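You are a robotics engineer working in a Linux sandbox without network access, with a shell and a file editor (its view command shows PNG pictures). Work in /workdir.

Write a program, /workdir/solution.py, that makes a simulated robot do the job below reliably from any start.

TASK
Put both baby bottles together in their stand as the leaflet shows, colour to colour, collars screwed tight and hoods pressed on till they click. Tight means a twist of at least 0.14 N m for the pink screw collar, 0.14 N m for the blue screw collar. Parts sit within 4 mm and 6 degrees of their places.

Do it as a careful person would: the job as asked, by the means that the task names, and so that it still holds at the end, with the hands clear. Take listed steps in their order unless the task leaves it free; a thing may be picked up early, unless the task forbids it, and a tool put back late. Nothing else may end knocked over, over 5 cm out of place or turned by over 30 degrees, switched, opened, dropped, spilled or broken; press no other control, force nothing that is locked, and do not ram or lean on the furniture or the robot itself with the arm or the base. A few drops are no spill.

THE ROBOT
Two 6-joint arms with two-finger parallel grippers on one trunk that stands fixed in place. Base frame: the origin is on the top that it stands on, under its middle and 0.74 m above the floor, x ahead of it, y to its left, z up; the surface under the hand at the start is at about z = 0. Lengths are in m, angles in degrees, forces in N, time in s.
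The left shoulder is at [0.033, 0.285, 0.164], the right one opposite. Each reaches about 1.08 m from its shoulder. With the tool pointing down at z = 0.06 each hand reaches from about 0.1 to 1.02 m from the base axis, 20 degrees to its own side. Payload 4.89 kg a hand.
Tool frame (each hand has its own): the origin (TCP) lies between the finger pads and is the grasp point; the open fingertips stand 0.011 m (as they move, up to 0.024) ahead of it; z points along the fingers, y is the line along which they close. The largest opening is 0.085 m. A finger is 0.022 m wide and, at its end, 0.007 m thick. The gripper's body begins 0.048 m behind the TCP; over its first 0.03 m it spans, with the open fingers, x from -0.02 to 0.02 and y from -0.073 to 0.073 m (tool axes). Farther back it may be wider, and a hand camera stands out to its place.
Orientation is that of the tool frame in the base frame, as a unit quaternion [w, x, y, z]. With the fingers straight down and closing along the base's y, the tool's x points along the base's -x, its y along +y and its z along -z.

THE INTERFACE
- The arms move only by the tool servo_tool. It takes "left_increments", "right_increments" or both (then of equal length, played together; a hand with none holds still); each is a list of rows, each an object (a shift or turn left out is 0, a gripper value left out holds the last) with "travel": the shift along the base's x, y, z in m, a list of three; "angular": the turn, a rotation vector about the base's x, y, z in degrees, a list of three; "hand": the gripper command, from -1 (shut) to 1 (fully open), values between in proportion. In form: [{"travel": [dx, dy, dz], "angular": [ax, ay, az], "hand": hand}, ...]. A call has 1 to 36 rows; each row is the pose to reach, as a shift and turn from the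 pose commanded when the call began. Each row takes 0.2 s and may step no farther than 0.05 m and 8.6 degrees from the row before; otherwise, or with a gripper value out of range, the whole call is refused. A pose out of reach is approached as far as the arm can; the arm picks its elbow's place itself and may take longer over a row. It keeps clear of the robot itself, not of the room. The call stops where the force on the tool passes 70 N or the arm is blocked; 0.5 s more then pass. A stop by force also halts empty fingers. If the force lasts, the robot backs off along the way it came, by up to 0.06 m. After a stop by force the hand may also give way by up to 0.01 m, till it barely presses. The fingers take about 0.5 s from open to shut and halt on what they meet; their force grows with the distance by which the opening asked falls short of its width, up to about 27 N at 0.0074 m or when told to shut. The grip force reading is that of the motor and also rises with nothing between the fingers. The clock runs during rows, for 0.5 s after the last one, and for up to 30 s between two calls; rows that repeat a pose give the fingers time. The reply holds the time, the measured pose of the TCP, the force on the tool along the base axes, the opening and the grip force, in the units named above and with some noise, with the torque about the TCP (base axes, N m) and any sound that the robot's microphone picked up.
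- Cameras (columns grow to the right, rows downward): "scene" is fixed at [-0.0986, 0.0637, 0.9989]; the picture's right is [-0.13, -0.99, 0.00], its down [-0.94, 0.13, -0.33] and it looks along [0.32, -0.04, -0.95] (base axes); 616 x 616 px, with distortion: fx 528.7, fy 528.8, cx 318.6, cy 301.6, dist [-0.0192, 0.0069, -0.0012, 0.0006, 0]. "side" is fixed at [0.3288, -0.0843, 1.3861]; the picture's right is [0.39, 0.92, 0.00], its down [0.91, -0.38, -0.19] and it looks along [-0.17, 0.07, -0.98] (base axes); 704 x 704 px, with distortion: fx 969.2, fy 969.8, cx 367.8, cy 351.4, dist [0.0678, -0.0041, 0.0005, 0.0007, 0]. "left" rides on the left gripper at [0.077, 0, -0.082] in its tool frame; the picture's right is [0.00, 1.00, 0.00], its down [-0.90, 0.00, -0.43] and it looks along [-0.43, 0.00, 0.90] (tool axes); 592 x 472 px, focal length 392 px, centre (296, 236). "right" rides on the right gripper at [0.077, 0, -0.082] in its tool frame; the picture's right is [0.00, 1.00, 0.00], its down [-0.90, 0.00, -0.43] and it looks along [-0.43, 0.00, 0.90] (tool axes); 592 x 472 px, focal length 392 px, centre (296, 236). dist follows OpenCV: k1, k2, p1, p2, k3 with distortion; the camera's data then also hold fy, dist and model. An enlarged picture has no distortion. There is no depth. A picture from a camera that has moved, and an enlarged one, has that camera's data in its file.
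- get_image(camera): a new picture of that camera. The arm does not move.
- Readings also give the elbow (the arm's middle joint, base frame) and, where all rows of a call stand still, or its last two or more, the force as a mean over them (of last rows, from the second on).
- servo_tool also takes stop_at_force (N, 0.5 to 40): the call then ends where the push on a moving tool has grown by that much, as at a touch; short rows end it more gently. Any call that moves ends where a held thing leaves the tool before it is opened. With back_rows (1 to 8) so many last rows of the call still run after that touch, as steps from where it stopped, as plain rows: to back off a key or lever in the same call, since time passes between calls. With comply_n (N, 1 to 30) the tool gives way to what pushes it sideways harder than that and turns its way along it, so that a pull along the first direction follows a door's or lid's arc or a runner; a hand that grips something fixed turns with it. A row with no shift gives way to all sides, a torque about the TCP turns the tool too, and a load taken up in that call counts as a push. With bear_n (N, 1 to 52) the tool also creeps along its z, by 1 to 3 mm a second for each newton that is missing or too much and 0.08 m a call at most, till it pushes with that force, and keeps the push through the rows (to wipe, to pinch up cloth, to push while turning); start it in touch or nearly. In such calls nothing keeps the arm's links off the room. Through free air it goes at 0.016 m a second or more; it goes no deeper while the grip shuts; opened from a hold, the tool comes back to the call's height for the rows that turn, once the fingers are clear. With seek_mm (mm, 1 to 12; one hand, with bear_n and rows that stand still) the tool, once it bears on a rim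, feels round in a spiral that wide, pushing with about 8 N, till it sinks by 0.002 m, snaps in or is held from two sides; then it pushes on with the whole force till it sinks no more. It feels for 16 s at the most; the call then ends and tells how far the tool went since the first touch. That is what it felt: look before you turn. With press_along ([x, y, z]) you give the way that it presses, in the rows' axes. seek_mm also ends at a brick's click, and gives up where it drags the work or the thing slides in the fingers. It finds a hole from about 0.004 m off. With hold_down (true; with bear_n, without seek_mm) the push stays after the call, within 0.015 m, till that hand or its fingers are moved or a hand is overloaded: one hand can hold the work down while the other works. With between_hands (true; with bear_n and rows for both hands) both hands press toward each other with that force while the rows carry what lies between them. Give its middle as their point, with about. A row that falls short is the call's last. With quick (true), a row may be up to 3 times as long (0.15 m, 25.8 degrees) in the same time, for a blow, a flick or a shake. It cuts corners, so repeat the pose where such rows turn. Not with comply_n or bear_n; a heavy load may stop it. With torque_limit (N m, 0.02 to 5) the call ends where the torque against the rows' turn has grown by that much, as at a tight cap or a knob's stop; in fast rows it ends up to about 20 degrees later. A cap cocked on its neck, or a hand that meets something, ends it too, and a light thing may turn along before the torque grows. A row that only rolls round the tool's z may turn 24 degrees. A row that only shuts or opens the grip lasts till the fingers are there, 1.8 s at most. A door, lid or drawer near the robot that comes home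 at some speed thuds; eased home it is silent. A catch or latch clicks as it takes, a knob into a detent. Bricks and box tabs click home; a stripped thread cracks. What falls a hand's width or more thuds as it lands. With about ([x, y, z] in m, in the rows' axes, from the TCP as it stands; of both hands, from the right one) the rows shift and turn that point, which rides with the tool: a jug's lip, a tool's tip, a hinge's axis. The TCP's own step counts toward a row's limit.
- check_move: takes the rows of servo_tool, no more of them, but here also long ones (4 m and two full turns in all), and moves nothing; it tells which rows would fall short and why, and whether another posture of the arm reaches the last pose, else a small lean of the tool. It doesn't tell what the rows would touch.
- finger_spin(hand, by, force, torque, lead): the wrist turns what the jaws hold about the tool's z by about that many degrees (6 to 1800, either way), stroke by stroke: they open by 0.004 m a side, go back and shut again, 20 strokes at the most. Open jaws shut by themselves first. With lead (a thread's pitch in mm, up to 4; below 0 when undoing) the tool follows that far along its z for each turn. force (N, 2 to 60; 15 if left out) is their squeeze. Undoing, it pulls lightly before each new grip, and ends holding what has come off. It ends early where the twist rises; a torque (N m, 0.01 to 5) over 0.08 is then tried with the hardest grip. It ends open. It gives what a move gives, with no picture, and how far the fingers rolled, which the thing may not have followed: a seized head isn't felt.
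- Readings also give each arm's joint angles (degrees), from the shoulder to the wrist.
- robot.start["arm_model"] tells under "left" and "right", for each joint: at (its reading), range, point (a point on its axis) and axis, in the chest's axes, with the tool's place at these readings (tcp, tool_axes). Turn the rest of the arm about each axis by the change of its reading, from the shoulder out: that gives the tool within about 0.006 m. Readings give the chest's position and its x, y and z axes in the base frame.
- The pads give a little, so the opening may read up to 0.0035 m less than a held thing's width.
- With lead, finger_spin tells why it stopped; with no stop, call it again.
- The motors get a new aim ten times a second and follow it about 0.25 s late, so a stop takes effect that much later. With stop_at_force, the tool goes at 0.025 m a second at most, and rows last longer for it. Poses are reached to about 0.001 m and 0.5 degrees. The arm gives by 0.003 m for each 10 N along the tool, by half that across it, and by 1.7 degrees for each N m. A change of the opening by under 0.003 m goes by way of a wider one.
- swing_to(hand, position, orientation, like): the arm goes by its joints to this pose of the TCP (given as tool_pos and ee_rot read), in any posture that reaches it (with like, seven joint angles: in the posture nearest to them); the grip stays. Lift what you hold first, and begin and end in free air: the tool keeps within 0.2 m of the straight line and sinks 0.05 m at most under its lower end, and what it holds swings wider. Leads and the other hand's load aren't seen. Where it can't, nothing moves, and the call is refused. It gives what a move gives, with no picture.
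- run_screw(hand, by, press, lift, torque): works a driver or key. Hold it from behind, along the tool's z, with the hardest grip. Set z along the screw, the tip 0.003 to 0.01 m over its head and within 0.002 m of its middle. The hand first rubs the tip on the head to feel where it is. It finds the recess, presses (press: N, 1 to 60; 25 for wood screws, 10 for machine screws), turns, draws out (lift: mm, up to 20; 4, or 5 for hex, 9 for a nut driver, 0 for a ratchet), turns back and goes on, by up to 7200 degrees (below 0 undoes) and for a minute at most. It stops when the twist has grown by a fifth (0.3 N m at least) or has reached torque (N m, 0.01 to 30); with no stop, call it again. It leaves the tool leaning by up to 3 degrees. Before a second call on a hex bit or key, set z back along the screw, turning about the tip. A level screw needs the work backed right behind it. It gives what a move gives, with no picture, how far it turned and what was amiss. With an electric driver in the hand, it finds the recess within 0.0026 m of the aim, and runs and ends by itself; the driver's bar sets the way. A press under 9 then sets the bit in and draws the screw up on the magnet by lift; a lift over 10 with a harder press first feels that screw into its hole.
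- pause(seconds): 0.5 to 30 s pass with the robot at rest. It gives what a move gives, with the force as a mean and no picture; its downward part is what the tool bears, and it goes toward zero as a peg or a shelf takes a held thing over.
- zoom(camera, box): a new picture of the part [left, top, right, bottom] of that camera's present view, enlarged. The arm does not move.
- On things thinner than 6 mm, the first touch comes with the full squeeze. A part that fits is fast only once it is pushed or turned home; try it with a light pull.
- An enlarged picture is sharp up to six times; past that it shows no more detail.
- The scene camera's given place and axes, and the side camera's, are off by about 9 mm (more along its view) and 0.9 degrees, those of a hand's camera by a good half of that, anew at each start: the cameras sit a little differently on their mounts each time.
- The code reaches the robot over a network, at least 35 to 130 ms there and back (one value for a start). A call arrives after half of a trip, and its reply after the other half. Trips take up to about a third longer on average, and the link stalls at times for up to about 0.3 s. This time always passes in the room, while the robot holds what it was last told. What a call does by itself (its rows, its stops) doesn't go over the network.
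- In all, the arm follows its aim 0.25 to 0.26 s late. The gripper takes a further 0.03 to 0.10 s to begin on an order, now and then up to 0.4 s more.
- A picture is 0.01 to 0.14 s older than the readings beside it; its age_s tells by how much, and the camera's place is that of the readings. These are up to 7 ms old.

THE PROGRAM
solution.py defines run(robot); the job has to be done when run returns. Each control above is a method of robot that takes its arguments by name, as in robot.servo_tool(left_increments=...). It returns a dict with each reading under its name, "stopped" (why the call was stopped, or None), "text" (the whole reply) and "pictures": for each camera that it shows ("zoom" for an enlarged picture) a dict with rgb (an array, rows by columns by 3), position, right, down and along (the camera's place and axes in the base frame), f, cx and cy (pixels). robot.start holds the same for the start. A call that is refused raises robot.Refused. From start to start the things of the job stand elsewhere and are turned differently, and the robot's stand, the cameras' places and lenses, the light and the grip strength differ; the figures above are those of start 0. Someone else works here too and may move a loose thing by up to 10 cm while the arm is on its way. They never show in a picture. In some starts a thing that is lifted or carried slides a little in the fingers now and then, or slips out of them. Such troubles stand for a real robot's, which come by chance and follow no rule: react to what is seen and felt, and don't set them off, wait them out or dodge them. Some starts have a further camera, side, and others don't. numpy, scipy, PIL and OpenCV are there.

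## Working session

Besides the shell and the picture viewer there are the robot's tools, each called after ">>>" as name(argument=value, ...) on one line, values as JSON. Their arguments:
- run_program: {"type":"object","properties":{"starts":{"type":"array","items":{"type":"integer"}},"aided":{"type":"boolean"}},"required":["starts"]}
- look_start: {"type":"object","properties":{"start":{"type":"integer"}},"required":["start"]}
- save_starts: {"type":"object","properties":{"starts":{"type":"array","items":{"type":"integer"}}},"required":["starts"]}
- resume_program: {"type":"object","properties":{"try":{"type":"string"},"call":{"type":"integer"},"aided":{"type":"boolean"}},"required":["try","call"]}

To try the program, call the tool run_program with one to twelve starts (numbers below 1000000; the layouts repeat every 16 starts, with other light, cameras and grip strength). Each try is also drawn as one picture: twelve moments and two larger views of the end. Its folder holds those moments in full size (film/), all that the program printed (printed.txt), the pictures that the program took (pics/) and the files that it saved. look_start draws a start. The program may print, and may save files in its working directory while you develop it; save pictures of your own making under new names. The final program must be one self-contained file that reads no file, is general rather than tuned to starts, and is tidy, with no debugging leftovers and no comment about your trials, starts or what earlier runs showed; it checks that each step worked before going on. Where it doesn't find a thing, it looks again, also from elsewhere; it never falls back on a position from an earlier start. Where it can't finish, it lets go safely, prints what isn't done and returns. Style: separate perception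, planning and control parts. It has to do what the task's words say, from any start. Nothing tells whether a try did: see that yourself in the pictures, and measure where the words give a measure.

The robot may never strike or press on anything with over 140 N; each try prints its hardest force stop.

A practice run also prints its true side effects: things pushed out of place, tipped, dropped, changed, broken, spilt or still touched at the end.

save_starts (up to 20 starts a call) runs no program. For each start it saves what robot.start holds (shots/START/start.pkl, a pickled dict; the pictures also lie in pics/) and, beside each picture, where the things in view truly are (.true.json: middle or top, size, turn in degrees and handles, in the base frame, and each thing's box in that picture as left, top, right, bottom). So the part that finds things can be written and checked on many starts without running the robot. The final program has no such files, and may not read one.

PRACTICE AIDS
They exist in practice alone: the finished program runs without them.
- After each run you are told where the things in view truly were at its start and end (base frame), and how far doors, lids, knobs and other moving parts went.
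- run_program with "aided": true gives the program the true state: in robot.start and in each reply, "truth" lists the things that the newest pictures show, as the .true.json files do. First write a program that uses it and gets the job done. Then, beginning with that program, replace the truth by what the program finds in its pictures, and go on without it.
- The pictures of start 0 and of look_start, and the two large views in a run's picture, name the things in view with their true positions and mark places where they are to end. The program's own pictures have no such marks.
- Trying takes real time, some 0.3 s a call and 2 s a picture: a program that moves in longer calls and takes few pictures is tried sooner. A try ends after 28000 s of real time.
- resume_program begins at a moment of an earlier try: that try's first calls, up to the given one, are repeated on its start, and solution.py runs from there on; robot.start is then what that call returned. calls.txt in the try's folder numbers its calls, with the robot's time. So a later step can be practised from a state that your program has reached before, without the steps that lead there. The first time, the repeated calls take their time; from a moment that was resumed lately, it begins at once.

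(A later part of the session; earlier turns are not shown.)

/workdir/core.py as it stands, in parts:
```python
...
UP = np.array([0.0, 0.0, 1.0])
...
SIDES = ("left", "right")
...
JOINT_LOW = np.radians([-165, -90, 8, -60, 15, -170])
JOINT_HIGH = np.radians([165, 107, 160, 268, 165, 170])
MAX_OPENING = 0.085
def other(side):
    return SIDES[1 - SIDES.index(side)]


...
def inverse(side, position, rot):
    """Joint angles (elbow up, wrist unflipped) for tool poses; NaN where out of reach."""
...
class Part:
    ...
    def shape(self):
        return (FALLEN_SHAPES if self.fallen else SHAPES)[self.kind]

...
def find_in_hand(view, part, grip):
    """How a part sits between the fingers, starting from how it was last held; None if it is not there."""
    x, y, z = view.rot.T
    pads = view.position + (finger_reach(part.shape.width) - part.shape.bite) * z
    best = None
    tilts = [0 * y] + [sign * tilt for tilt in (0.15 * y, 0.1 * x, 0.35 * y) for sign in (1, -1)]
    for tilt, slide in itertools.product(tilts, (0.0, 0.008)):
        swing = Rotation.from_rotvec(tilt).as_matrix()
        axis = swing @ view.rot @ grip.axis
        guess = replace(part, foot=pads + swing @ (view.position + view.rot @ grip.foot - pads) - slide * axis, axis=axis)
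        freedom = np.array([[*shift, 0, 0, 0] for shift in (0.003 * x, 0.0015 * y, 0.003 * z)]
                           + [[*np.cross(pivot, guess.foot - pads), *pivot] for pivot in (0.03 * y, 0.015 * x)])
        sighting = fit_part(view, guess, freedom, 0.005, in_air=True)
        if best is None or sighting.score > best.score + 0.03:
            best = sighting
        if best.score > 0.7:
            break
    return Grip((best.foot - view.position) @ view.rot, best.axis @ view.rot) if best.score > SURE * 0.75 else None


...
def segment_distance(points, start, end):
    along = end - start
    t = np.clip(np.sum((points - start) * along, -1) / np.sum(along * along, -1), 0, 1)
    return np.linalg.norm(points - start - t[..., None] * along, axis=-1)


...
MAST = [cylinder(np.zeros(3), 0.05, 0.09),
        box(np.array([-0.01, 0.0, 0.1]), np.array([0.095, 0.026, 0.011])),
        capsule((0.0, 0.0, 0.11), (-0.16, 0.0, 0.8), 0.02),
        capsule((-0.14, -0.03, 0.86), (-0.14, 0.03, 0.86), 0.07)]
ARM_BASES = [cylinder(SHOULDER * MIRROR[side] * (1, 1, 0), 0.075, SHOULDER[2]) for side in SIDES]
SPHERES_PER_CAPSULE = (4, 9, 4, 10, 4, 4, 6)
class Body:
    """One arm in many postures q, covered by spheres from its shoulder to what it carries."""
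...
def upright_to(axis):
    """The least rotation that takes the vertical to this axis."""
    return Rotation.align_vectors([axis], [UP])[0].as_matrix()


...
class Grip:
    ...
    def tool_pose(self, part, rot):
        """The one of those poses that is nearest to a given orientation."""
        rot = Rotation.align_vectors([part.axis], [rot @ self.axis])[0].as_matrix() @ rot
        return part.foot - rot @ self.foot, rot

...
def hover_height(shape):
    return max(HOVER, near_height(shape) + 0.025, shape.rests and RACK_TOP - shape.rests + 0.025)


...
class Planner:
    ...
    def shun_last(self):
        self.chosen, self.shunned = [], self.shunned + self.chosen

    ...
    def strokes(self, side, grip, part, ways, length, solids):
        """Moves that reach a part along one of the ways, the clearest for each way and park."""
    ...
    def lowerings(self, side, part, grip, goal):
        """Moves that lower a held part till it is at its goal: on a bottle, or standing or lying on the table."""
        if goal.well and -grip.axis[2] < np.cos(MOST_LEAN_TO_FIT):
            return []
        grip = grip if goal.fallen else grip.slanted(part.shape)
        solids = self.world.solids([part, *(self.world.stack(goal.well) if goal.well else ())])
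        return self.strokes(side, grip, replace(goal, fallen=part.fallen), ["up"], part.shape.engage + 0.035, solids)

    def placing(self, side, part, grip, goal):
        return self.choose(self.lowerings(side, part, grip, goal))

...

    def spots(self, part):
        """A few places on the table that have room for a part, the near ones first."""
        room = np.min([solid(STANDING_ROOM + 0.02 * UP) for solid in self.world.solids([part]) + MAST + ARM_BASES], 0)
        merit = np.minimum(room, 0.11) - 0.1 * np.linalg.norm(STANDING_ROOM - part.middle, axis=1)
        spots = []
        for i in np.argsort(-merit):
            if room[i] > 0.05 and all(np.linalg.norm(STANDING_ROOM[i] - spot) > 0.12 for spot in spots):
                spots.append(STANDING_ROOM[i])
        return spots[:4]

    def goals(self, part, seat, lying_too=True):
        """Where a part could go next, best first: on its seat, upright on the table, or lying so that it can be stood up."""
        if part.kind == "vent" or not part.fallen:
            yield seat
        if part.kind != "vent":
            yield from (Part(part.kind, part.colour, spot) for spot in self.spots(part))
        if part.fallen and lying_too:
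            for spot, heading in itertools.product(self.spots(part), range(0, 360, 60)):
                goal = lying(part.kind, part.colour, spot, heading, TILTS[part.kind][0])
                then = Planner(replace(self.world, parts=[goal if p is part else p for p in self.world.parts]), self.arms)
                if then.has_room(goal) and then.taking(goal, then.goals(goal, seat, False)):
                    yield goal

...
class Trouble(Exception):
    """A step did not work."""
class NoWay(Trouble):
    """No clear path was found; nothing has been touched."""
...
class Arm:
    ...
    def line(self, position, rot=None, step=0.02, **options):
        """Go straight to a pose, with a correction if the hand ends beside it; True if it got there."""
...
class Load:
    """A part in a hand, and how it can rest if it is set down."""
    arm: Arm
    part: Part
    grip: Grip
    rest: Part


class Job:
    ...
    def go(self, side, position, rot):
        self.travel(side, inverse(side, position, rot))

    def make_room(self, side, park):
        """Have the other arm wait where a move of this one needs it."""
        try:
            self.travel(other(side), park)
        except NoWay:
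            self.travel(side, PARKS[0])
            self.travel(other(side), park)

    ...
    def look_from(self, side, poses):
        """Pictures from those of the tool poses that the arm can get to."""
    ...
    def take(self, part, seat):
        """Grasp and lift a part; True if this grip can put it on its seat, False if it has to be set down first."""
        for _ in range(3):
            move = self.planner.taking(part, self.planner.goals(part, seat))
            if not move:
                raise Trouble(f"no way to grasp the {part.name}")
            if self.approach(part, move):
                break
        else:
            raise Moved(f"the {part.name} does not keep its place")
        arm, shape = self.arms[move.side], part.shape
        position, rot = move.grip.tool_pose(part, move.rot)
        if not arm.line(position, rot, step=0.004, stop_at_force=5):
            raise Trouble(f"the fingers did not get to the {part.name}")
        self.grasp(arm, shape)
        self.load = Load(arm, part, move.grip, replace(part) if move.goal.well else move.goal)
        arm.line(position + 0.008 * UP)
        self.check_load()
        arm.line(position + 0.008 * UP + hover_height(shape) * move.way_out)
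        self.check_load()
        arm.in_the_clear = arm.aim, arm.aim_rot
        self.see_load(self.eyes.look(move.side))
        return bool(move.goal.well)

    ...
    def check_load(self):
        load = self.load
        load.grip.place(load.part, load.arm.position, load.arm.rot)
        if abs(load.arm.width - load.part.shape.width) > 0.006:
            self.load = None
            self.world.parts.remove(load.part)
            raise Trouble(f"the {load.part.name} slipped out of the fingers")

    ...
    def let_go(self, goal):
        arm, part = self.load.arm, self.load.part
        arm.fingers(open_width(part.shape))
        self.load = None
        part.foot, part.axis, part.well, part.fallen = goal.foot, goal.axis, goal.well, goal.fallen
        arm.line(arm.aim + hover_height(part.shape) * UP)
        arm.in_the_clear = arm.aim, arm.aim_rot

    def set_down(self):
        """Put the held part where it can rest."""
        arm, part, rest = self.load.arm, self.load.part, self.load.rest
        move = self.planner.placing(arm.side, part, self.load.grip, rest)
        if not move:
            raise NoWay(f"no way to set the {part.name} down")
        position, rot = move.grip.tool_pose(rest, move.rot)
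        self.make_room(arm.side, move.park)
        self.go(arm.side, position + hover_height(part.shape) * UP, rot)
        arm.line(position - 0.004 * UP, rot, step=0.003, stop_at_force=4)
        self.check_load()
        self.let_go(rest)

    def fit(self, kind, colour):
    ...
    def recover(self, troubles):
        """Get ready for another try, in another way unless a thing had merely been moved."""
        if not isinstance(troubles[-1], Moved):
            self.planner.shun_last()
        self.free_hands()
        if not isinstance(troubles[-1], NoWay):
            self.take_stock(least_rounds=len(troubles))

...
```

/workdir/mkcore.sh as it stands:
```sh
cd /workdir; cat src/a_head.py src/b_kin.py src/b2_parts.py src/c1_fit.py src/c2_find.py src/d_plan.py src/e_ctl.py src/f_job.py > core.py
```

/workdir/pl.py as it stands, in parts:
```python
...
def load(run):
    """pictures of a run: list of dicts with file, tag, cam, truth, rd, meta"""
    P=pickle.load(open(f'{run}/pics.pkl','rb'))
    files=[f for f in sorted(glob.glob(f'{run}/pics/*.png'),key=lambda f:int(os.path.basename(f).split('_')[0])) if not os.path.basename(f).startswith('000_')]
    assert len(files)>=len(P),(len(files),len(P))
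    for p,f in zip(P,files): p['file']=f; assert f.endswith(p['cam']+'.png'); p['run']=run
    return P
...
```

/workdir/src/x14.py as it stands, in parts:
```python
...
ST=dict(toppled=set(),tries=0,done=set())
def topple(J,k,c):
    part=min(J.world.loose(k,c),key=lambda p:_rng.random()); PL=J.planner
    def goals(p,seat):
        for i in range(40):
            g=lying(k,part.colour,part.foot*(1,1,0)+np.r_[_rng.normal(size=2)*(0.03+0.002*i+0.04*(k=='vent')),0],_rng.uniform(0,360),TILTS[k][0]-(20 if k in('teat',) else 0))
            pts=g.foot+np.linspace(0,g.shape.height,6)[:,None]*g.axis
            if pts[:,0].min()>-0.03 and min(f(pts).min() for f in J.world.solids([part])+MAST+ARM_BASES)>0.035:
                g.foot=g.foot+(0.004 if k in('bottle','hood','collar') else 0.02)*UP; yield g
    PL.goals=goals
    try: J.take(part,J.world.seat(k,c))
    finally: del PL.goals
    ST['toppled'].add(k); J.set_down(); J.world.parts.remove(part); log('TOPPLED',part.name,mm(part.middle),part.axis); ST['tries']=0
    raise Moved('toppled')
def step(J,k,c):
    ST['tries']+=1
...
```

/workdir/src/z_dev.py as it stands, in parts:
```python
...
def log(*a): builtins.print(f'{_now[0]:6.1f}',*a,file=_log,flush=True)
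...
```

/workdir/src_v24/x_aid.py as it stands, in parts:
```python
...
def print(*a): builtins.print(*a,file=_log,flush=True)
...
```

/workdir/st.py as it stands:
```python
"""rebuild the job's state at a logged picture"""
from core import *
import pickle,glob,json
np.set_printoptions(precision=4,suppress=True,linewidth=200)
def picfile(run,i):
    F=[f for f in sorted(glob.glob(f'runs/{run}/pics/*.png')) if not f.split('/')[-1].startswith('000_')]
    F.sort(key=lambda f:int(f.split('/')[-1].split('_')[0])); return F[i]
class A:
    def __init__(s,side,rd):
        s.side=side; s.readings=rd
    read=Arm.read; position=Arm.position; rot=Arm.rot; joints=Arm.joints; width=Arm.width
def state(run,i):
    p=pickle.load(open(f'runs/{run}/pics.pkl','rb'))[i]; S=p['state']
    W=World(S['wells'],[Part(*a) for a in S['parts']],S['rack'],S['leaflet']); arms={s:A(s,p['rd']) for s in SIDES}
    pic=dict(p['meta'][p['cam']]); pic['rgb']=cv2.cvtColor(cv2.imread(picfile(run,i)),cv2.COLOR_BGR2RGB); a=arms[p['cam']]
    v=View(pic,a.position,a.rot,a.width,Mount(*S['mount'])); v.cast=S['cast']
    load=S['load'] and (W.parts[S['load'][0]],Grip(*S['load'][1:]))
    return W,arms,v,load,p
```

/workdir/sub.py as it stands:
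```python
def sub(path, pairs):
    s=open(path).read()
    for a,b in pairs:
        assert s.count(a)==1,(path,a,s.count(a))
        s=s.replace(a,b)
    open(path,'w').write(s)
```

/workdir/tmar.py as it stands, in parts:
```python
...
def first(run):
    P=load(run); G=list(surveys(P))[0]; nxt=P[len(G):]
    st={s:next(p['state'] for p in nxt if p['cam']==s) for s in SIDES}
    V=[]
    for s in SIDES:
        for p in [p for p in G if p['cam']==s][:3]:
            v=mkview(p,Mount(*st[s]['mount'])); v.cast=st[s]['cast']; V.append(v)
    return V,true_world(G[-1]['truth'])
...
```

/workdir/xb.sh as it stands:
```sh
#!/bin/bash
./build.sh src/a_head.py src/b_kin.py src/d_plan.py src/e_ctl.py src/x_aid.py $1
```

```bash
cd /workdir; cat > t4.py <<'E'
from st import *
import re
names=sum([[n]*c for n,c in zip(('sh','upper','elbow','fore','wrist','bend','hand'),SPHERES_PER_CAPSULE)],[])
seen=[]
for f in sorted(glob.glob('runs/0[12]*/calls.pkl')):
    try: C=pickle.load(open(f,'rb'))
    except Exception: continue
    for c in C:
        if "robot's body" in c.get('text',''):
            s=c['side']; q=inverse(s,c['pos'][s],c['rot'])
            if any(np.abs(q-o).max()<0.05 for o in seen): continue
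            seen.append(q)
            if not np.all(np.isfinite(q)): print(f,'nan'); continue
            B=Body(s,q); p=B.centres[0]; out=[]
            for j,S in enumerate(MAST):
                g=S(p)-B.radii; i=np.argmin(g); out.append((g[i],f'mast{j}:{names[i] if i<len(names) else "grip"}'))
            w=sum(SPHERES_PER_CAPSULE[:5])
            for j,(a,b,r) in enumerate(B.capsules[:3]):
                g=segment_distance(p[w:],a[0],b[0])-r-B.radii[w:]; i=np.argmin(g); out.append((g[i],f'own{j}:{names[w+i] if w+i<len(names) else "grip"}'))
            g=ARM_BASES[SIDES.index(other(s))](p)-B.radii; i=np.argmin(g); out.append((g[i],f'obase:{names[i] if i<len(names) else "grip"}'))
            g=p[:,2]-B.radii; i=np.argmin(g[:len(names)]); out.append((g[i],f'table:{names[i]}'))
            print(f.split('/')[1],c['n'],s[0],np.degrees(q).round(),c['pos'][s].round(2),[(round(1000*g),n) for g,n in sorted(out)[:3]])
E
python3 t4.py
```

```text
028_start17 327 r [-40.  -4. 138.  74.  90.   0.] [ 0.22 -0.38  0.11] [(33, 'own1:grip'), (50, 'own2:grip'), (51, 'own0:grip')]
028_start19 348 r [-49.  -5. 137.  74.  89.   0.] [ 0.23 -0.41  0.11] [(36, 'own1:grip'), (55, 'own2:grip'), (56, 'own0:grip')]
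028_start20 372 l [  62.   67.   27.   56.   59. -161.] [ 0.17 -0.35  0.08] [(12, 'obase:grip'), (68, 'mast2:elbow'), (101, 'table:sh')]
028_start21 223 r [ -84.  -23.  150.   97.  101. -130.] [ 0.16 -0.53  0.07] [(25, 'own1:grip'), (31, 'own0:grip'), (60, 'own2:grip')]
028_start21 413 r [ 71.  36.  98. 167.  88.  14.] [0.17 0.33 0.08] [(4, 'obase:grip'), (73, 'mast2:elbow'), (91, 'mast1:bend')]
028_start21 478 r [  70.   36.   97.  164.   87. -166.] [0.17 0.33 0.08] [(4, 'obase:grip'), (74, 'mast2:elbow'), (100, 'mast1:bend')]
028_start23 78 l [  86.   38.   91.  153.  151. -103.] [ 0.19 -0.28  0.19] [(53, 'obase:grip'), (67, 'mast2:elbow'), (101, 'table:sh')]
```

```bash
cd /workdir; cat > t5.py <<'E'
from st import *
Q=[];G=[]
for f in sorted(glob.glob('runs/02[0-3]*/calls.pkl')):
    C=pickle.load(open(f,'rb'))
    for c in C:
        s=c['side']; q=inverse(s,c['pos'][s],c['rot'])
        if np.all(np.isfinite(q)): Q.append(q)
Q=np.degrees(Q); print(len(Q)); print(np.percentile(Q,[0,0.1,1,50,99,99.9,100],axis=0).round())
E
python3 t5.py; cat sub.py; ls runs | cut -c1-3 | uniq -c
```

```text
6037
[[ -46.  -69.   55.   -0.   22. -169.]
 [ -31.  -54.   76.   41.   27. -167.]
 [ -20.  -43.   88.   66.   44. -145.]
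 [  52.  -15.  114.  105.   90.   -1.]
 [  81.   18.  155.  142.  109.  149.]
 [  93.   36.  158.  157.  119.  164.]
 [ 112.   42.  158.  161.  120.  165.]]
def sub(path, pairs):
    s=open(path).read()
    for a,b in pairs:
        assert s.count(a)==1,(path,a,s.count(a))
        s=s.replace(a,b)
    open(path,'w').write(s)
      1 002
      1 003
      1 004
      1 005
      1 006
      1 007
      1 008
      1 009
      1 010
      1 011
      1 012
      1 014
      1 015
      1 016
      1 017
      4 018
      8 019
     11 020
     10 021
      6 022
      8 023
     11 024
      2 025
      1 026
      1 027
     11 028
```

```bash
cd /workdir; python3 - <<'E'
from sub import sub
sub('src/b_kin.py',[("[165, 107, 160, 268, 165, 170]","[165, 107, 160, 268, 140, 170]")])
sub('src/d_plan.py',[
('''        return self.strokes(side, grip, replace(goal, fallen=part.fallen), ["up"], part.shape.engage + 0.035, solids)''',
 '''        length = max(hover_height(part.shape), part.shape.engage + 0.035)
        return self.strokes(side, grip, replace(goal, fallen=part.fallen), ["up"], length, solids)'''),
('''    def spots(self, part):
        """A few places on the table that have room for a part, the near ones first."""''',
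 '''    def spots(self, part):
        """A few places on the table that have room for a part, the near ones first."""'''),
('''        if part.kind != "vent":
            yield from (Part(part.kind, part.colour, spot) for spot in self.spots(part))
''','''        yield from self.upright_rests(part)
'''),
('''    def goals(self, part, seat, lying_too=True):''','''    def upright_rests(self, part):
        return [] if part.kind == "vent" else [Part(part.kind, part.colour, spot) for spot in self.spots(part)]

    def goals(self, part, seat, lying_too=True):'''),
])
sub('src/f_job.py',[
('''    """A part in a hand, and how it can rest if it is set down."""''','''    """A part in a hand, and the ways it can rest if it is set down."""'''),
('''    rest: Part

''','''    rests: list

'''),
('''replace(part) if move.goal.well else move.goal)''','''[goal for goal in (move.goal, replace(part)) if not goal.well])'''),
('''        best = None
        for aside in (0.012, 0.04, 0.0):
            position, rot = self.load.grip.tool_pose(seat, move.rot)
            for view in self.look_from(arm.side, [(position + above - aside * rot[:, 0] * (1, 1, 0), rot)]):
''','''        best, plumb = None, upright_to(-move.rot[:, 2]).T @ move.rot
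        for aside, rot in ((0.012, move.rot), (0.04, move.rot), (0.0, move.rot), (0.03, plumb), (0.07, plumb)):
            position = self.load.grip.tool_pose(seat, move.rot)[0] + above - aside * rot[:, 0] * (1, 1, 0)
            for view in self.look_from(arm.side, [(position, rot)]):
'''),
('''        """Put the held part where it can rest."""
        arm, part, rest = self.load.arm, self.load.part, self.load.rest
        move = self.planner.placing(arm.side, part, self.load.grip, rest)
        if not move:
            raise NoWay(f"no way to set the {part.name} down")
        position, rot = move.grip.tool_pose(rest, move.rot)
        self.make_room(arm.side, move.park)
        self.go(arm.side, position + hover_height(part.shape) * UP, rot)
        arm.line(position - 0.004 * UP, rot, step=0.003, stop_at_force=4)
        self.check_load()
        self.let_go(rest)
''','''        """Put the held part down in the first place that the hand can get to."""
        arm, part = self.load.arm, self.load.part
        for rest in self.load.rests + self.planner.upright_rests(part):
            move = self.planner.placing(arm.side, part, self.load.grip, rest)
            if not move:
                continue
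            position, rot = move.grip.tool_pose(rest, move.rot)
            try:
                self.make_room(arm.side, move.park)
                self.go(arm.side, position + hover_height(part.shape) * UP, rot)
            except NoWay:
                self.planner.shun_last()
                continue
            arm.line(position - 0.004 * UP, rot, step=0.003, stop_at_force=4)
            self.check_load()
            return self.let_go(rest)
        raise NoWay(f"no way to set the {part.name} down")
'''),
('''        """Get ready for another try, in another way unless a thing had merely been moved."""
        if not isinstance(troubles[-1], Moved):''','''        """Get ready for another try, in another way unless a thing had merely been moved."""
        if len(troubles) > 1 or not isinstance(troubles[-1], Moved):'''),
])
sub('src/x14.py',[("ST['toppled'].add(k); J.set_down(); J.world.parts.remove(part); log('TOPPLED'","J.set_down()\n    if not part.fallen: raise Trouble('harness could not topple')\n    ST['toppled'].add(k); J.world.parts.remove(part); log('TOPPLED'")])
E
sh dev.sh; grep -n "self.load.rest\b" core.py; python3 -m pyflakes core.py 2>&1 | head
```

```text
python3.13: No module named pyflakes
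```

>>> run_program(starts=[75,76,77,78,79,80,81,82,83,84,85,86], aided=true)

```text
start 75: the program ran to its end; ended at 986 s after 468 calls; force stops 0; side effects: none; picture: runs/029_start75/film.png
truly, at the start (base frame, m): bottle stand middle [0.175, -0.023, 0.018], turned -68.0 degrees; pink baby bottle middle [0.245, -0.248, 0.061], turned -86.0 degrees; green vent tube middle [0.362, 0.25, 0.058], turned -111.0 degrees; bottle teat middle [0.064, 0.265, 0.024], turned -61.0 degrees; blue baby bottle middle [0.205, 0.175, 0.061], turned -123.0 degrees; green vent tube middle [0.335, 0.179, 0.058], turned -111.0 degrees; bottle teat middle [0.238, 0.276, 0.024], turned -70.0 degrees; pink screw collar middle [0.025, 0.169, 0.013], turned -87.0 degrees; pink bottle hood middle [0.17, -0.363, 0.026], turned -87.0 degrees; blue screw collar middle [0.113, -0.24, 0.013], turned -114.0 degrees; blue bottle hood middle [0.245, -0.336, 0.026], turned -92.0 degrees; leaflet middle [0.412, -0.133, 0.133], turned -92.0 degrees; draining rack middle [0.349, 0.215, 0.039], turned -111.0 degrees
truly, at the end (base frame, m): bottle stand middle [0.175, -0.023, 0.018], turned -68.0 degrees; pink baby bottle middle [0.152, 0.031, 0.071], turned -97.0 degrees; green vent tube middle [0.198, -0.077, 0.106], turned -163.0 degrees; bottle teat middle [0.153, 0.031, 0.158], turned -3.0 degrees; blue baby bottle middle [0.197, -0.077, 0.071], turned -154.0 degrees; bottle teat middle [0.198, -0.077, 0.158], turned -93.0 degrees; pink screw collar middle [0.152, 0.031, 0.132], turned -68.0 degrees; pink bottle hood middle [0.152, 0.031, 0.166], turned -156.0 degrees; blue screw collar middle [0.197, -0.077, 0.132], turned -125.0 degrees; blue bottle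 hood middle [0.197, -0.077, 0.166], turned -43.0 degrees; draining rack middle [0.349, 0.215, 0.039], turned -111.0 degrees; leaflet middle [0.412, -0.133, 0.133], turned -92.0 degrees

start 76: the program ran to its end; ended at 697 s after 375 calls; force stops 0; side effects: none; picture: runs/029_start76/film.png
truly, at the start (base frame, m): bottle stand middle [0.152, -0.009, 0.018], turned -115.0 degrees; pink baby bottle middle [0.304, -0.224, 0.061], turned -103.0 degrees; green vent tube middle [0.283, 0.292, 0.058], turned -86.0 degrees; bottle teat middle [0.07, 0.3, 0.024], turned -109.0 degrees; blue baby bottle middle [0.151, 0.186, 0.061], turned -111.0 degrees; green vent tube middle [0.289, 0.216, 0.058], turned -86.0 degrees; bottle teat middle [0.148, 0.302, 0.024], turned -91.0 degrees; pink screw collar middle [-0.011, 0.154, 0.013], turned -94.0 degrees; pink bottle hood middle [0.186, -0.246, 0.026], turned -94.0 degrees; blue screw collar middle [0.076, -0.254, 0.013], turned -69.0 degrees; blue bottle hood middle [0.324, -0.322, 0.026], turned -57.0 degrees; leaflet middle [0.46, 0.059, 0.133], turned -95.0 degrees; draining rack middle [0.286, 0.254, 0.039], turned -86.0 degrees
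truly, at the end (base frame, m): bottle stand middle [0.152, -0.009, 0.018], turned -115.0 degrees; pink baby bottle middle [0.176, 0.043, 0.071], turned -94.0 degrees; bottle teat middle [0.128, -0.061, 0.158], turned 96.0 degrees; blue baby bottle middle [0.127, -0.061, 0.071], turned -115.0 degrees; green vent tube middle [0.177, 0.043, 0.106], turned -121.0 degrees; bottle teat middle [0.176, 0.043, 0.158], turned 91.0 degrees; pink screw collar middle [0.176, 0.043, 0.132], turned -107.0 degrees; pink bottle hood middle [0.176, 0.043, 0.166], turned -77.0 degrees; blue screw collar middle [0.127, -0.061, 0.132], turned -72.0 degrees; blue bottle hood middle [0.127, -0.061, 0.166], turned 13.0 degrees; draining rack middle [0.286, 0.254, 0.039], turned -86.0 degrees; leaflet middle [0.46, 0.059, 0.133], turned -95.0 degrees

start 77: the program ran to its end; ended at 718 s after 381 calls; force stops 0; side effects: none; picture: runs/029_start77/film.png
truly, at the start (base frame, m): bottle stand middle [0.17, -0.027, 0.018], turned -69.0 degrees; pink baby bottle middle [0.258, -0.242, 0.061], turned -87.0 degrees; green vent tube middle [0.288, 0.22, 0.058], turned -108.0 degrees; bottle teat middle [0.073, 0.178, 0.024], turned -100.0 degrees; blue baby bottle middle [0.156, 0.173, 0.061], turned -97.0 degrees; green vent tube middle [0.265, 0.147, 0.058], turned -108.0 degrees; bottle teat middle [0.115, 0.296, 0.024], turned -58.0 degrees; pink screw collar middle [-0.003, 0.159, 0.013], turned -91.0 degrees; pink bottle hood middle [0.147, -0.2, 0.026], turned -118.0 degrees; blue screw collar middle [0.014, -0.209, 0.013], turned -126.0 degrees; blue bottle hood middle [0.183, -0.365, 0.026], turned -74.0 degrees; leaflet middle [0.426, -0.156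, 0.133], turned -96.0 degrees; draining rack middle [0.277, 0.184, 0.039], turned -108.0 degrees
truly, at the end (base frame, m): bottle stand middle [0.169, -0.026, 0.018], turned -70.0 degrees; pink baby bottle middle [0.148, 0.029, 0.071], turned -70.0 degrees; green vent tube middle [0.189, -0.08, 0.106], turned -150.0 degrees; bottle teat middle [0.148, 0.029, 0.158], turned -152.0 degrees; blue baby bottle middle [0.188, -0.08, 0.071], turned -118.0 degrees; bottle teat middle [0.189, -0.08, 0.158], turned 148.0 degrees; pink screw collar middle [0.148, 0.029, 0.132], turned -73.0 degrees; pink bottle hood middle [0.148, 0.029, 0.166], turned -99.0 degrees; blue screw collar middle [0.188, -0.08, 0.132], turned -149.0 degrees; blue bottle hood middle [0.188, -0.08, 0.166], turned 126.0 degrees; leaflet middle [0.426, -0.156, 0.133], turned -96.0 degrees; draining rack middle [0.277, 0.184, 0.039], turned -108.0 degrees

start 78: the program ran to its end; ended at 680 s after 389 calls; force stops 0; side effects: none; picture: runs/029_start78/film.png
truly, at the start (base frame, m): bottle stand middle [0.189, -0.008, 0.018], turned -67.0 degrees; pink baby bottle middle [0.272, -0.205, 0.061], turned -127.0 degrees; green vent tube middle [0.268, 0.283, 0.058], turned -96.0 degrees; bottle teat middle [0.024, 0.238, 0.024], turned -95.0 degrees; blue baby bottle middle [0.132, 0.178, 0.061], turned -90.0 degrees; green vent tube middle [0.26, 0.207, 0.058], turned -96.0 degrees; bottle teat middle [0.175, 0.265, 0.024], turned -96.0 degrees; pink screw collar middle [0.001, 0.126, 0.013], turned -63.0 degrees; pink bottle hood middle [0.175, -0.339, 0.026], turned -72.0 degrees; blue screw collar middle [0.068, -0.24, 0.013], turned -69.0 degrees; blue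 bottle hood middle [0.179, -0.243, 0.026], turned -90.0 degrees; leaflet middle [0.47, -0.126, 0.133], turned -92.0 degrees; draining rack middle [0.264, 0.245, 0.039], turned -96.0 degrees
truly, at the end (base frame, m): bottle stand middle [0.189, -0.008, 0.018], turned -67.0 degrees; pink baby bottle middle [0.166, 0.045, 0.071], turned -89.0 degrees; bottle teat middle [0.213, -0.061, 0.158], turned -60.0 degrees; blue baby bottle middle [0.212, -0.061, 0.071], turned -112.0 degrees; bottle teat middle [0.166, 0.045, 0.158], turned 63.0 degrees; pink screw collar middle [0.166, 0.045, 0.132], turned -56.0 degrees; pink bottle hood middle [0.166, 0.045, 0.166], turned 128.0 degrees; blue screw collar middle [0.212, -0.061, 0.132], turned -101.0 degrees; blue bottle hood middle [0.212, -0.061, 0.166], turned -149.0 degrees; leaflet middle [0.47, -0.126, 0.133], turned -92.0 degrees; draining rack middle [0.264, 0.245, 0.039], turned -96.0 degrees

start 79: the program ran to its end; ended at 722 s after 373 calls; force stops 0; side effects: none; picture: runs/029_start79/film.png
truly, at the start (base frame, m): bottle stand middle [0.172, -0.002, 0.018], turned -85.0 degrees; pink baby bottle middle [0.225, -0.175, 0.061], turned -119.0 degrees; green vent tube middle [0.247, 0.258, 0.058], turned -82.0 degrees; bottle teat middle [0.056, 0.266, 0.024], turned -101.0 degrees; blue baby bottle middle [0.143, 0.171, 0.061], turned -94.0 degrees; green vent tube middle [0.258, 0.183, 0.058], turned -82.0 degrees; bottle teat middle [0.162, 0.252, 0.024], turned -91.0 degrees; pink screw collar middle [0.036, 0.16, 0.013], turned -119.0 degrees; pink bottle hood middle [0.155, -0.294, 0.026], turned -69.0 degrees; blue screw collar middle [0.106, -0.177, 0.013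], turned -125.0 degrees; blue bottle hood middle [0.276, -0.284, 0.026], turned -116.0 degrees; leaflet middle [0.451, 0.026, 0.133], turned -82.0 degrees; draining rack middle [0.253, 0.221, 0.039], turned -82.0 degrees
truly, at the end (base frame, m): bottle stand middle [0.172, -0.002, 0.018], turned -85.0 degrees; pink baby bottle middle [0.166, 0.056, 0.071], turned -90.0 degrees; bottle teat middle [0.178, -0.06, 0.158], turned -43.0 degrees; blue baby bottle middle [0.177, -0.06, 0.071], turned -114.0 degrees; bottle teat middle [0.166, 0.057, 0.158], turned 40.0 degrees; pink screw collar middle [0.166, 0.056, 0.132], turned -109.0 degrees; pink bottle hood middle [0.166, 0.056, 0.166], turned 131.0 degrees; blue screw collar middle [0.177, -0.06, 0.132], turned -166.0 degrees; blue bottle hood middle [0.177, -0.06, 0.166], turned -56.0 degrees; draining rack middle [0.253, 0.221, 0.039], turned -82.0 degrees

start 80: the program ran to its end; ended at 687 s after 368 calls; force stops 0; side effects: none; picture: runs/029_start80/film.png
truly, at the start (base frame, m): bottle stand middle [0.138, -0.039, 0.018], turned -92.0 degrees; pink baby bottle middle [0.231, -0.214, 0.061], turned -66.0 degrees; green vent tube middle [0.267, 0.249, 0.058], turned -98.0 degrees; bottle teat middle [0.009, 0.212, 0.024], turned -121.0 degrees; blue baby bottle middle [0.259, 0.091, 0.061], turned -78.0 degrees; green vent tube middle [0.256, 0.174, 0.058], turned -98.0 degrees; bottle teat middle [0.085, 0.199, 0.024], turned -88.0 degrees; pink screw collar middle [0.1, 0.121, 0.013], turned -85.0 degrees; pink bottle hood middle [0.113, -0.205, 0.026], turned -116.0 degrees; blue screw collar middle [0.006, -0.166, 0.013], turned -107.0 degrees; blue bottle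 hood middle [0.329, -0.222, 0.026], turned -83.0 degrees; leaflet middle [0.439, 0.058, 0.133], turned -84.0 degrees; draining rack middle [0.261, 0.212, 0.039], turned -98.0 degrees
truly, at the end (base frame, m): bottle stand middle [0.138, -0.039, 0.018], turned -92.0 degrees; pink baby bottle middle [0.14, 0.019, 0.071], turned -56.0 degrees; bottle teat middle [0.135, -0.097, 0.158], turned -32.0 degrees; blue baby bottle middle [0.135, -0.097, 0.071], turned -60.0 degrees; green vent tube middle [0.139, 0.02, 0.106], turned -118.0 degrees; bottle teat middle [0.139, 0.019, 0.158], turned -76.0 degrees; pink screw collar middle [0.14, 0.019, 0.132], turned -5.0 degrees; pink bottle hood middle [0.14, 0.019, 0.166], turned -165.0 degrees; blue screw collar middle [0.135, -0.097, 0.132], turned 152.0 degrees; blue bottle hood middle [0.135, -0.097, 0.166], turned -84.0 degrees; draining rack middle [0.261, 0.212, 0.039], turned -98.0 degrees; leaflet middle [0.439, 0.058, 0.133], turned -84.0 degrees

start 81: the program ran to its end; ended at 746 s after 398 calls; force stops 0; side effects: none; picture: runs/029_start81/film.png
truly, at the start (base frame, m): bottle stand middle [0.158, -0.066, 0.018], turned -119.0 degrees; pink baby bottle middle [0.238, -0.247, 0.061], turned -64.0 degrees; green vent tube middle [0.298, 0.287, 0.058], turned -78.0 degrees; bottle teat middle [0.079, 0.304, 0.024], turned -76.0 degrees; blue baby bottle middle [0.2, 0.15, 0.061], turned -61.0 degrees; green vent tube middle [0.313, 0.212, 0.058], turned -78.0 degrees; bottle teat middle [0.151, 0.278, 0.024], turned -66.0 degrees; pink screw collar middle [0.106, 0.176, 0.013], turned -78.0 degrees; pink bottle hood middle [0.041, -0.246, 0.026], turned -80.0 degrees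; blue screw collar middle [0.006, -0.125, 0.013], turned -117.0 degrees; blue bottle hood middle [0.211, -0.372, 0.026], turned -114.0 degrees; leaflet middle [0.438, -0.068, 0.133], turned -79.0 degrees; draining rack middle [0.305, 0.249, 0.039], turned -78.0 degrees
truly, at the end (base frame, m): bottle stand middle [0.158, -0.066, 0.018], turned -120.0 degrees; pink baby bottle middle [0.186, -0.016, 0.071], turned -64.0 degrees; bottle teat middle [0.129, -0.117, 0.158], turned 123.0 degrees; blue baby bottle middle [0.128, -0.117, 0.071], turned -83.0 degrees; bottle teat middle [0.186, -0.016, 0.158], turned -36.0 degrees; pink screw collar middle [0.186, -0.016, 0.132], turned -100.0 degrees; pink bottle hood middle [0.186, -0.016, 0.166], turned -140.0 degrees; blue screw collar middle [0.128, -0.117, 0.132], turned -160.0 degrees; blue bottle hood middle [0.128, -0.117, 0.166], turned 145.0 degrees; draining rack middle [0.305, 0.25, 0.039], turned -78.0 degrees; leaflet middle [0.438, -0.068, 0.133], turned -79.0 degrees

start 82: the program ran to its end; ended at 737 s after 380 calls; force stops 0; side effects: none; picture: runs/029_start82/film.png
truly, at the start (base frame, m): bottle stand middle [0.157, -0.064, 0.018], turned -82.0 degrees; pink baby bottle middle [0.28, -0.186, 0.061], turned -111.0 degrees; green vent tube middle [0.304, 0.304, 0.058], turned -87.0 degrees; bottle teat middle [0.061, 0.227, 0.024], turned -127.0 degrees; blue baby bottle middle [0.219, 0.139, 0.061], turned -102.0 degrees; green vent tube middle [0.308, 0.228, 0.058], turned -87.0 degrees; bottle teat middle [0.208, 0.26, 0.024], turned -120.0 degrees; pink screw collar middle [0.035, 0.146, 0.013], turned -80.0 degrees; pink bottle hood middle [0.143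, -0.233, 0.026], turned -96.0 degrees; blue screw collar middle [0.031, -0.165, 0.013], turned -122.0 degrees; blue bottle hood middle [0.172, -0.317, 0.026], turned -59.0 degrees; leaflet middle [0.453, -0.047, 0.133], turned -92.0 degrees; draining rack middle [0.306, 0.266, 0.039], turned -87.0 degrees
truly, at the end (base frame, m): bottle stand middle [0.157, -0.064, 0.018], turned -82.0 degrees; pink baby bottle middle [0.148, -0.007, 0.071], turned -123.0 degrees; green vent tube middle [0.165, -0.122, 0.106], turned -163.0 degrees; blue baby bottle middle [0.165, -0.123, 0.071], turned -89.0 degrees; pink screw collar middle [0.148, -0.007, 0.132], turned -52.0 degrees; pink bottle hood middle [0.148, -0.007, 0.166], turned -97.0 degrees; blue screw collar middle [0.165, -0.123, 0.132], turned -36.0 degrees; blue bottle hood middle [0.165, -0.123, 0.166], turned -8.0 degrees; draining rack middle [0.306, 0.266, 0.039], turned -87.0 degrees

start 83: the program ran to its end; ended at 661 s after 361 calls; force stops 0; side effects: none; picture: runs/029_start83/film.png
truly, at the start (base frame, m): bottle stand middle [0.19, -0.054, 0.018], turned -104.0 degrees; pink baby bottle middle [0.29, -0.265, 0.061], turned -93.0 degrees; green vent tube middle [0.231, 0.318, 0.058], turned -78.0 degrees; bottle teat middle [0.006, 0.288, 0.024], turned -111.0 degrees; blue baby bottle middle [0.138, 0.156, 0.061], turned -95.0 degrees; green vent tube middle [0.247, 0.243, 0.058], turned -78.0 degrees; bottle teat middle [0.11, 0.253, 0.024], turned -63.0 degrees; pink screw collar middle [0.003, 0.107, 0.013], turned -77.0 degrees; pink bottle hood middle [0.156, -0.228, 0.026], turned -120.0 degrees; blue screw collar middle [0.022, -0.104, 0.013],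 turned -57.0 degrees; blue bottle hood middle [0.22, -0.394, 0.026], turned -123.0 degrees; leaflet middle [0.469, -0.161, 0.133], turned -99.0 degrees; draining rack middle [0.239, 0.281, 0.039], turned -78.0 degrees
truly, at the end (base frame, m): bottle stand middle [0.19, -0.054, 0.018], turned -104.0 degrees; pink baby bottle middle [0.203, 0.003, 0.071], turned -47.0 degrees; bottle teat middle [0.178, -0.11, 0.158], turned 116.0 degrees; blue baby bottle middle [0.177, -0.11, 0.071], turned -136.0 degrees; green vent tube middle [0.204, 0.003, 0.106], turned -123.0 degrees; bottle teat middle [0.203, 0.003, 0.158], turned 142.0 degrees; pink screw collar middle [0.203, 0.003, 0.132], turned -70.0 degrees; pink bottle hood middle [0.203, 0.003, 0.166], turned -120.0 degrees; blue screw collar middle [0.177, -0.11, 0.132], turned -68.0 degrees; blue bottle hood middle [0.177, -0.11, 0.166], turned 156.0 degrees; leaflet middle [0.469, -0.161, 0.133], turned -99.0 degrees; draining rack middle [0.239, 0.281, 0.039], turned -78.0 degrees

start 84: the program ran to its end; ended at 554 s after 350 calls; force stops 0; side effects: feed collar blue is still touched; picture: runs/029_start84/film.png
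truly, at the start (base frame, m): bottle stand middle [0.165, -0.005, 0.018], turned -103.0 degrees; pink baby bottle middle [0.174, -0.209, 0.061], turned -52.0 degrees; green vent tube middle [0.244, 0.323, 0.058], turned -66.0 degrees; bottle teat middle [0.034, 0.301, 0.024], turned -123.0 degrees; blue baby bottle middle [0.149, 0.177, 0.061], turned -99.0 degrees; green vent tube middle [0.275, 0.254, 0.058], turned -66.0 degrees; bottle teat middle [0.15, 0.309, 0.024], turned -108.0 degrees; pink screw collar middle [0.031, 0.158, 0.013], turned -97.0 degrees; pink bottle hood middle [0.172, -0.332, 0.026], turned -72.0 degrees; blue screw collar middle [0.061, -0.259, 0.013], turned -116.0 degrees; blue bottle hood middle [0.296, -0.31, 0.026], turned -93.0 degrees; leaflet middle [0.474, -0.153, 0.133], turned -84.0 degrees; draining rack middle [0.26, 0.288, 0.039], turned -66.0 degrees
truly, at the end (base frame, m): bottle stand middle [0.165, -0.005, 0.018], turned -103.0 degrees; pink baby bottle middle [0.179, 0.051, 0.071], turned 27.0 degrees; green vent tube middle [0.151, -0.064, 0.106], turned 161.0 degrees; bottle teat middle [0.152, -0.064, 0.158], turned 72.0 degrees; blue baby bottle middle [0.151, -0.062, 0.071], turned -109.0 degrees; green vent tube middle [0.179, 0.051, 0.106], turned -105.0 degrees; bottle teat middle [0.18, 0.052, 0.158], turned -59.0 degrees; pink screw collar middle [0.179, 0.051, 0.14], turned -76.0 degrees; pink bottle hood middle [0.172, -0.332, 0.026], turned -72.0 degrees; blue screw collar middle [0.461, -0.425, 0.32], turned 81.0 degrees; blue bottle hood middle [0.296, -0.31, 0.026], turned -93.0 degrees; leaflet middle [0.474, -0.153, 0.133], turned -84.0 degrees; draining rack middle [0.26, 0.288, 0.039],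 turned -66.0 degrees
Stopped: no way to set the blue collar down. Not done: put the collar in its place on the blue side, and the steps after that.
The hands could not be cleared: no way to set the blue collar down.

start 85: the program ran to its end; ended at 676 s after 369 calls; force stops 0; side effects: none; picture: runs/029_start85/film.png
truly, at the start (base frame, m): bottle stand middle [0.191, -0.016, 0.018], turned -87.0 degrees; pink baby bottle middle [0.218, -0.186, 0.061], turned -82.0 degrees; green vent tube middle [0.267, 0.253, 0.058], turned -96.0 degrees; bottle teat middle [0.123, 0.244, 0.024], turned -95.0 degrees; blue baby bottle middle [0.075, 0.128, 0.061], turned -66.0 degrees; green vent tube middle [0.259, 0.178, 0.058], turned -96.0 degrees; bottle teat middle [0.17, 0.319, 0.024], turned -92.0 degrees; pink screw collar middle [-0.013, 0.191, 0.013], turned -82.0 degrees; pink bottle hood middle [0.085, -0.222, 0.026], turned -62.0 degrees; blue screw collar middle [0.064, -0.127, 0.013], turned -99.0 degrees; blue bottle hood middle [0.253, -0.289, 0.026], turned -70.0 degrees; leaflet middle [0.446, 0.034, 0.133], turned -92.0 degrees; draining rack middle [0.263, 0.215, 0.039], turned -96.0 degrees
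truly, at the end (base frame, m): bottle stand middle [0.191, -0.016, 0.018], turned -87.0 degrees; pink baby bottle middle [0.187, 0.042, 0.071], turned -54.0 degrees; bottle teat middle [0.188, 0.042, 0.158], turned -56.0 degrees; blue baby bottle middle [0.195, -0.074, 0.071], turned -67.0 degrees; bottle teat middle [0.196, -0.074, 0.158], turned 86.0 degrees; pink screw collar middle [0.187, 0.042, 0.132], turned -73.0 degrees; pink bottle hood middle [0.187, 0.042, 0.165], turned -122.0 degrees; blue screw collar middle [0.195, -0.074, 0.132], turned -112.0 degrees; blue bottle hood middle [0.195, -0.074, 0.166], turned -31.0 degrees; draining rack middle [0.263, 0.215, 0.039], turned -96.0 degrees

start 86: the program ran to its end; ended at 734 s after 392 calls; force stops 0; side effects: none; picture: runs/029_start86/film.png
truly, at the start (base frame, m): bottle stand middle [0.178, -0.058, 0.018], turned -99.0 degrees; pink baby bottle middle [0.353, -0.211, 0.061], turned -103.0 degrees; green vent tube middle [0.303, 0.207, 0.058], turned -78.0 degrees; bottle teat middle [-0.005, 0.266, 0.024], turned -61.0 degrees; blue baby bottle middle [0.186, 0.184, 0.061], turned -129.0 degrees; green vent tube middle [0.318, 0.132, 0.058], turned -78.0 degrees; bottle teat middle [0.21, 0.276, 0.024], turned -105.0 degrees; pink screw collar middle [0.055, 0.099, 0.013], turned -111.0 degrees; pink bottle hood middle [0.098, -0.257, 0.026], turned -107.0 degrees; blue screw collar middle [0.031, -0.098, 0.013], turned -101.0 degrees; blue bottle hood middle [0.248, -0.281, 0.026], turned -63.0 degrees; leaflet middle [0.478, 0.085, 0.133], turned -90.0 degrees; draining rack middle [0.311, 0.17, 0.039], turned -78.0 degrees
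truly, at the end (base frame, m): bottle stand middle [0.178, -0.058, 0.018], turned -99.0 degrees; pink baby bottle middle [0.187, 0.0, 0.071], turned -63.0 degrees; green vent tube middle [0.169, -0.115, 0.106], turned -104.0 degrees; bottle teat middle [0.169, -0.115, 0.158], turned 90.0 degrees; blue baby bottle middle [0.169, -0.115, 0.071], turned -147.0 degrees; pink screw collar middle [0.187, 0.0, 0.132], turned -44.0 degrees; pink bottle hood middle [0.187, 0.0, 0.166], turned -97.0 degrees; blue screw collar middle [0.169, -0.115, 0.132], turned -122.0 degrees; blue bottle hood middle [0.169, -0.115, 0.166], turned -33.0 degrees; leaflet middle [0.478, 0.085, 0.133], turned -90.0 degrees; draining rack middle [0.311, 0.17, 0.039], turned -78.0 degrees
```

```bash
cd /workdir; for s in 75 76 77 78 79 80 81 82 83 84 85 86; do echo "== $s"; grep -E "TROUBLE|JUMP|MOVED|home False|#|FAILED" runs/029_start$s/log.txt | cut -c1-190 | head -12; done; echo; grep -B25 -m1 "TROUBLE" runs/029_start84/log.txt | cut -c1-190
```

```text
== 75
 633.7 TROUBLE 341 no clear path for the left arm
 633.7 TROUBLE 341 no clear path for the left arm
 633.7 TROUBLE 341 no clear path for the left arm
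 633.7 TROUBLE 341 no clear path for the left arm
 633.7 TROUBLE 341 no clear path for the left arm
 633.7 TROUBLE 341 the pink hood and its place cannot be made out
 683.3 TROUBLE 350 no clear path for the right arm
 768.0 TROUBLE 380 no clear path for the left arm
 768.0 TROUBLE 380 no clear path for the left arm
 768.0 TROUBLE 380 no clear path for the left arm
 768.0 TROUBLE 380 no clear path for the left arm
 768.0 TROUBLE 380 no clear path for the left arm
== 76
 651.5   # 346 heard: snap
 686.0   # 366 heard: snap
== 77
 666.5   # 351 heard: snap
 707.6   # 372 heard: snap
== 78
 637.1   # 358 heard: snap
 670.4   # 380 heard: snap
== 79
 678.5   # 346 heard: snap
 711.2   # 364 heard: snap
== 80
 645.1   # 341 heard: snap
 675.8   # 359 heard: snap
== 81
 294.8 TROUBLE 168 the blue collar is no longer where it was
 701.5   # 369 heard: snap
 736.1   # 389 heard: snap
== 82
 678.1   # 352 heard: snap
 708.9   # 370 heard: snap
== 83
 617.2   # 332 heard: snap
 651.5   # 352 heard: snap
== 84
 221.8   JUMP 126 bottle teat [0.034, 0.301, 0.024] -> [0.091, 0.257, 0.024] tilt 0 hand dist 0.12
 221.8 TROUBLE 127 the yellow teat is no longer where it was
 351.7   # 198 heard: thud / stopped in row 14 (right hand): the held thing left the tool; the commanded pose is now the measured one
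 351.7   JUMP 198 blue screw collar [0.061, -0.26, 0.09] -> [0.063, -0.177, 0.013] tilt 180 hand dist 0.25
 351.7 TROUBLE 198 the blue collar slipped out of the fingers
 452.8   home False [ 0.2 -0.  87.7] 
 497.7   home False [ 0.1  0.7 88.9] 
 540.0   home False [ 0.5 -0.3 87.9] 
 540.0 TROUBLE 327 the blue collar does not go home
 541.1 TROUBLE 330 no way to set the blue collar down
 542.3 TROUBLE 333 no way to set the blue collar down
 543.6 TROUBLE 336 no way to set the blue collar down
== 85
 634.9   # 342 heard: snap
 665.7   # 360 heard: snap
== 86
 199.7   home False [ -1.2  -0.6 102.8] 
 363.9   # 203 left hand out of reach, approached as far as the arm can: row 3 (row 3: the arm would meet the robot's body; short by 0.004 m and 0.0 degrees)
 685.2   # 362 heard: snap
 723.5   # 383 heard: snap

 155.5    locate 24 green vent True 0.95/0.96 [178.3  51.7  65.3] err [-0.7  0.7  1.3] tilt 0.0(0)
 155.5 TAKE 85 green vent [243.6 322.9  58. ] left to blue [152.  -61.5] lean -0 tool 0 merit 17.3
 162.5    locate 25 green vent True 0.91/0.94 [243.8 322.7  16. ] err [-0.2 -0.3  0. ] tilt 0.0(0)
 164.2    locate 26 green vent True 0.92/0.70 [243.9 322.9  16. ] err [-0.1 -0.1  0. ] tilt 0.0(0)
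 170.2    hand 27 0.96 [-0.3 -0.2 -1. ] err [-0.3 -0.7  0.5] tilt 0.4(0) w 16.3
 174.9    hand 28 0.73 [ 2.4 -0.1  1.8] err [-2.   1.7  6.7] tilt 0.6(1) w 16.3
 174.9    target 0.96/0.61 [-0.6 -0.5]
 183.9    lower 4 [ 0.8 -0.4  6.6] True [-0.8  0.   0.9]
 183.9    hand 29 0.73 [-11.8   0.5   5.4] err [ 2.4 -3.4  0.9] tilt 7.3(0) w 16.3
 183.9   home True [ 0.8 -0.4  6.6] 
 187.0    locate 30 green vent True 0.97/0.96 [152.8 -63.5  64.6] err [-0.2 -0.5  0.6] tilt 0.0(0)
 187.0 TAKE 104 yellow teat [149.5 309.1  23.5] left to pink [178.3  51.5] lean -30 tool 30 merit 12.9
 193.4    locate 31 yellow teat True 0.82/1.00 [149.8 309.1   0. ] err [-0.2  0.1 -0.5] tilt 0.0(0)
 194.8    locate 32 yellow teat True 0.83/0.93 [149.3 308.9   0. ] err [-0.7 -0.1 -0.5] tilt 0.0(0)
 200.8    hand 33 0.90 [-0.4  0.1  0.3] err [-0.2  0.4  0.1] tilt 0.2(1) w 12.9
 204.2    hand 34 0.96 [ 0.2 -0.  -0.3] err [-0.3  0.4 -0.2] tilt 0.1(0) w 12.9
 204.2    target 0.85/0.46 [-0.4  0.8]
 205.3    hand 35 0.97 [ 0.   0.1 -0.1] err [0.3 0.6 0.1] tilt 0.2(0) w 12.9
 205.3    target 0.98/0.74 [ 0.7 -0.6]
 211.8    lower 4 [1.  0.1 0.1] True [-0.6  0.1 -0.1]
 211.8   home True [1.  0.1 0.1] 
 214.5    locate 36 yellow teat True 0.90/1.00 [179.   51.2 136.6] err [-1.   0.2  2.1] tilt 0.0(0)
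 214.5 TAKE 124 yellow teat [ 33.7 300.5  23.5] left to blue [152.  -61.5] lean -40 tool 40 merit 10.2
 221.8   JUMP 126 bottle teat [0.034, 0.301, 0.024] -> [0.091, 0.257, 0.024] tilt 0 hand dist 0.12
 221.8    locate 37 yellow teat False 0.01/1.00 [ 33.7 300.5   0. ] err [-57.3  43.5  -0.5] tilt 0.0(0)
 221.8 TROUBLE 127 the yellow teat is no longer where it was
```

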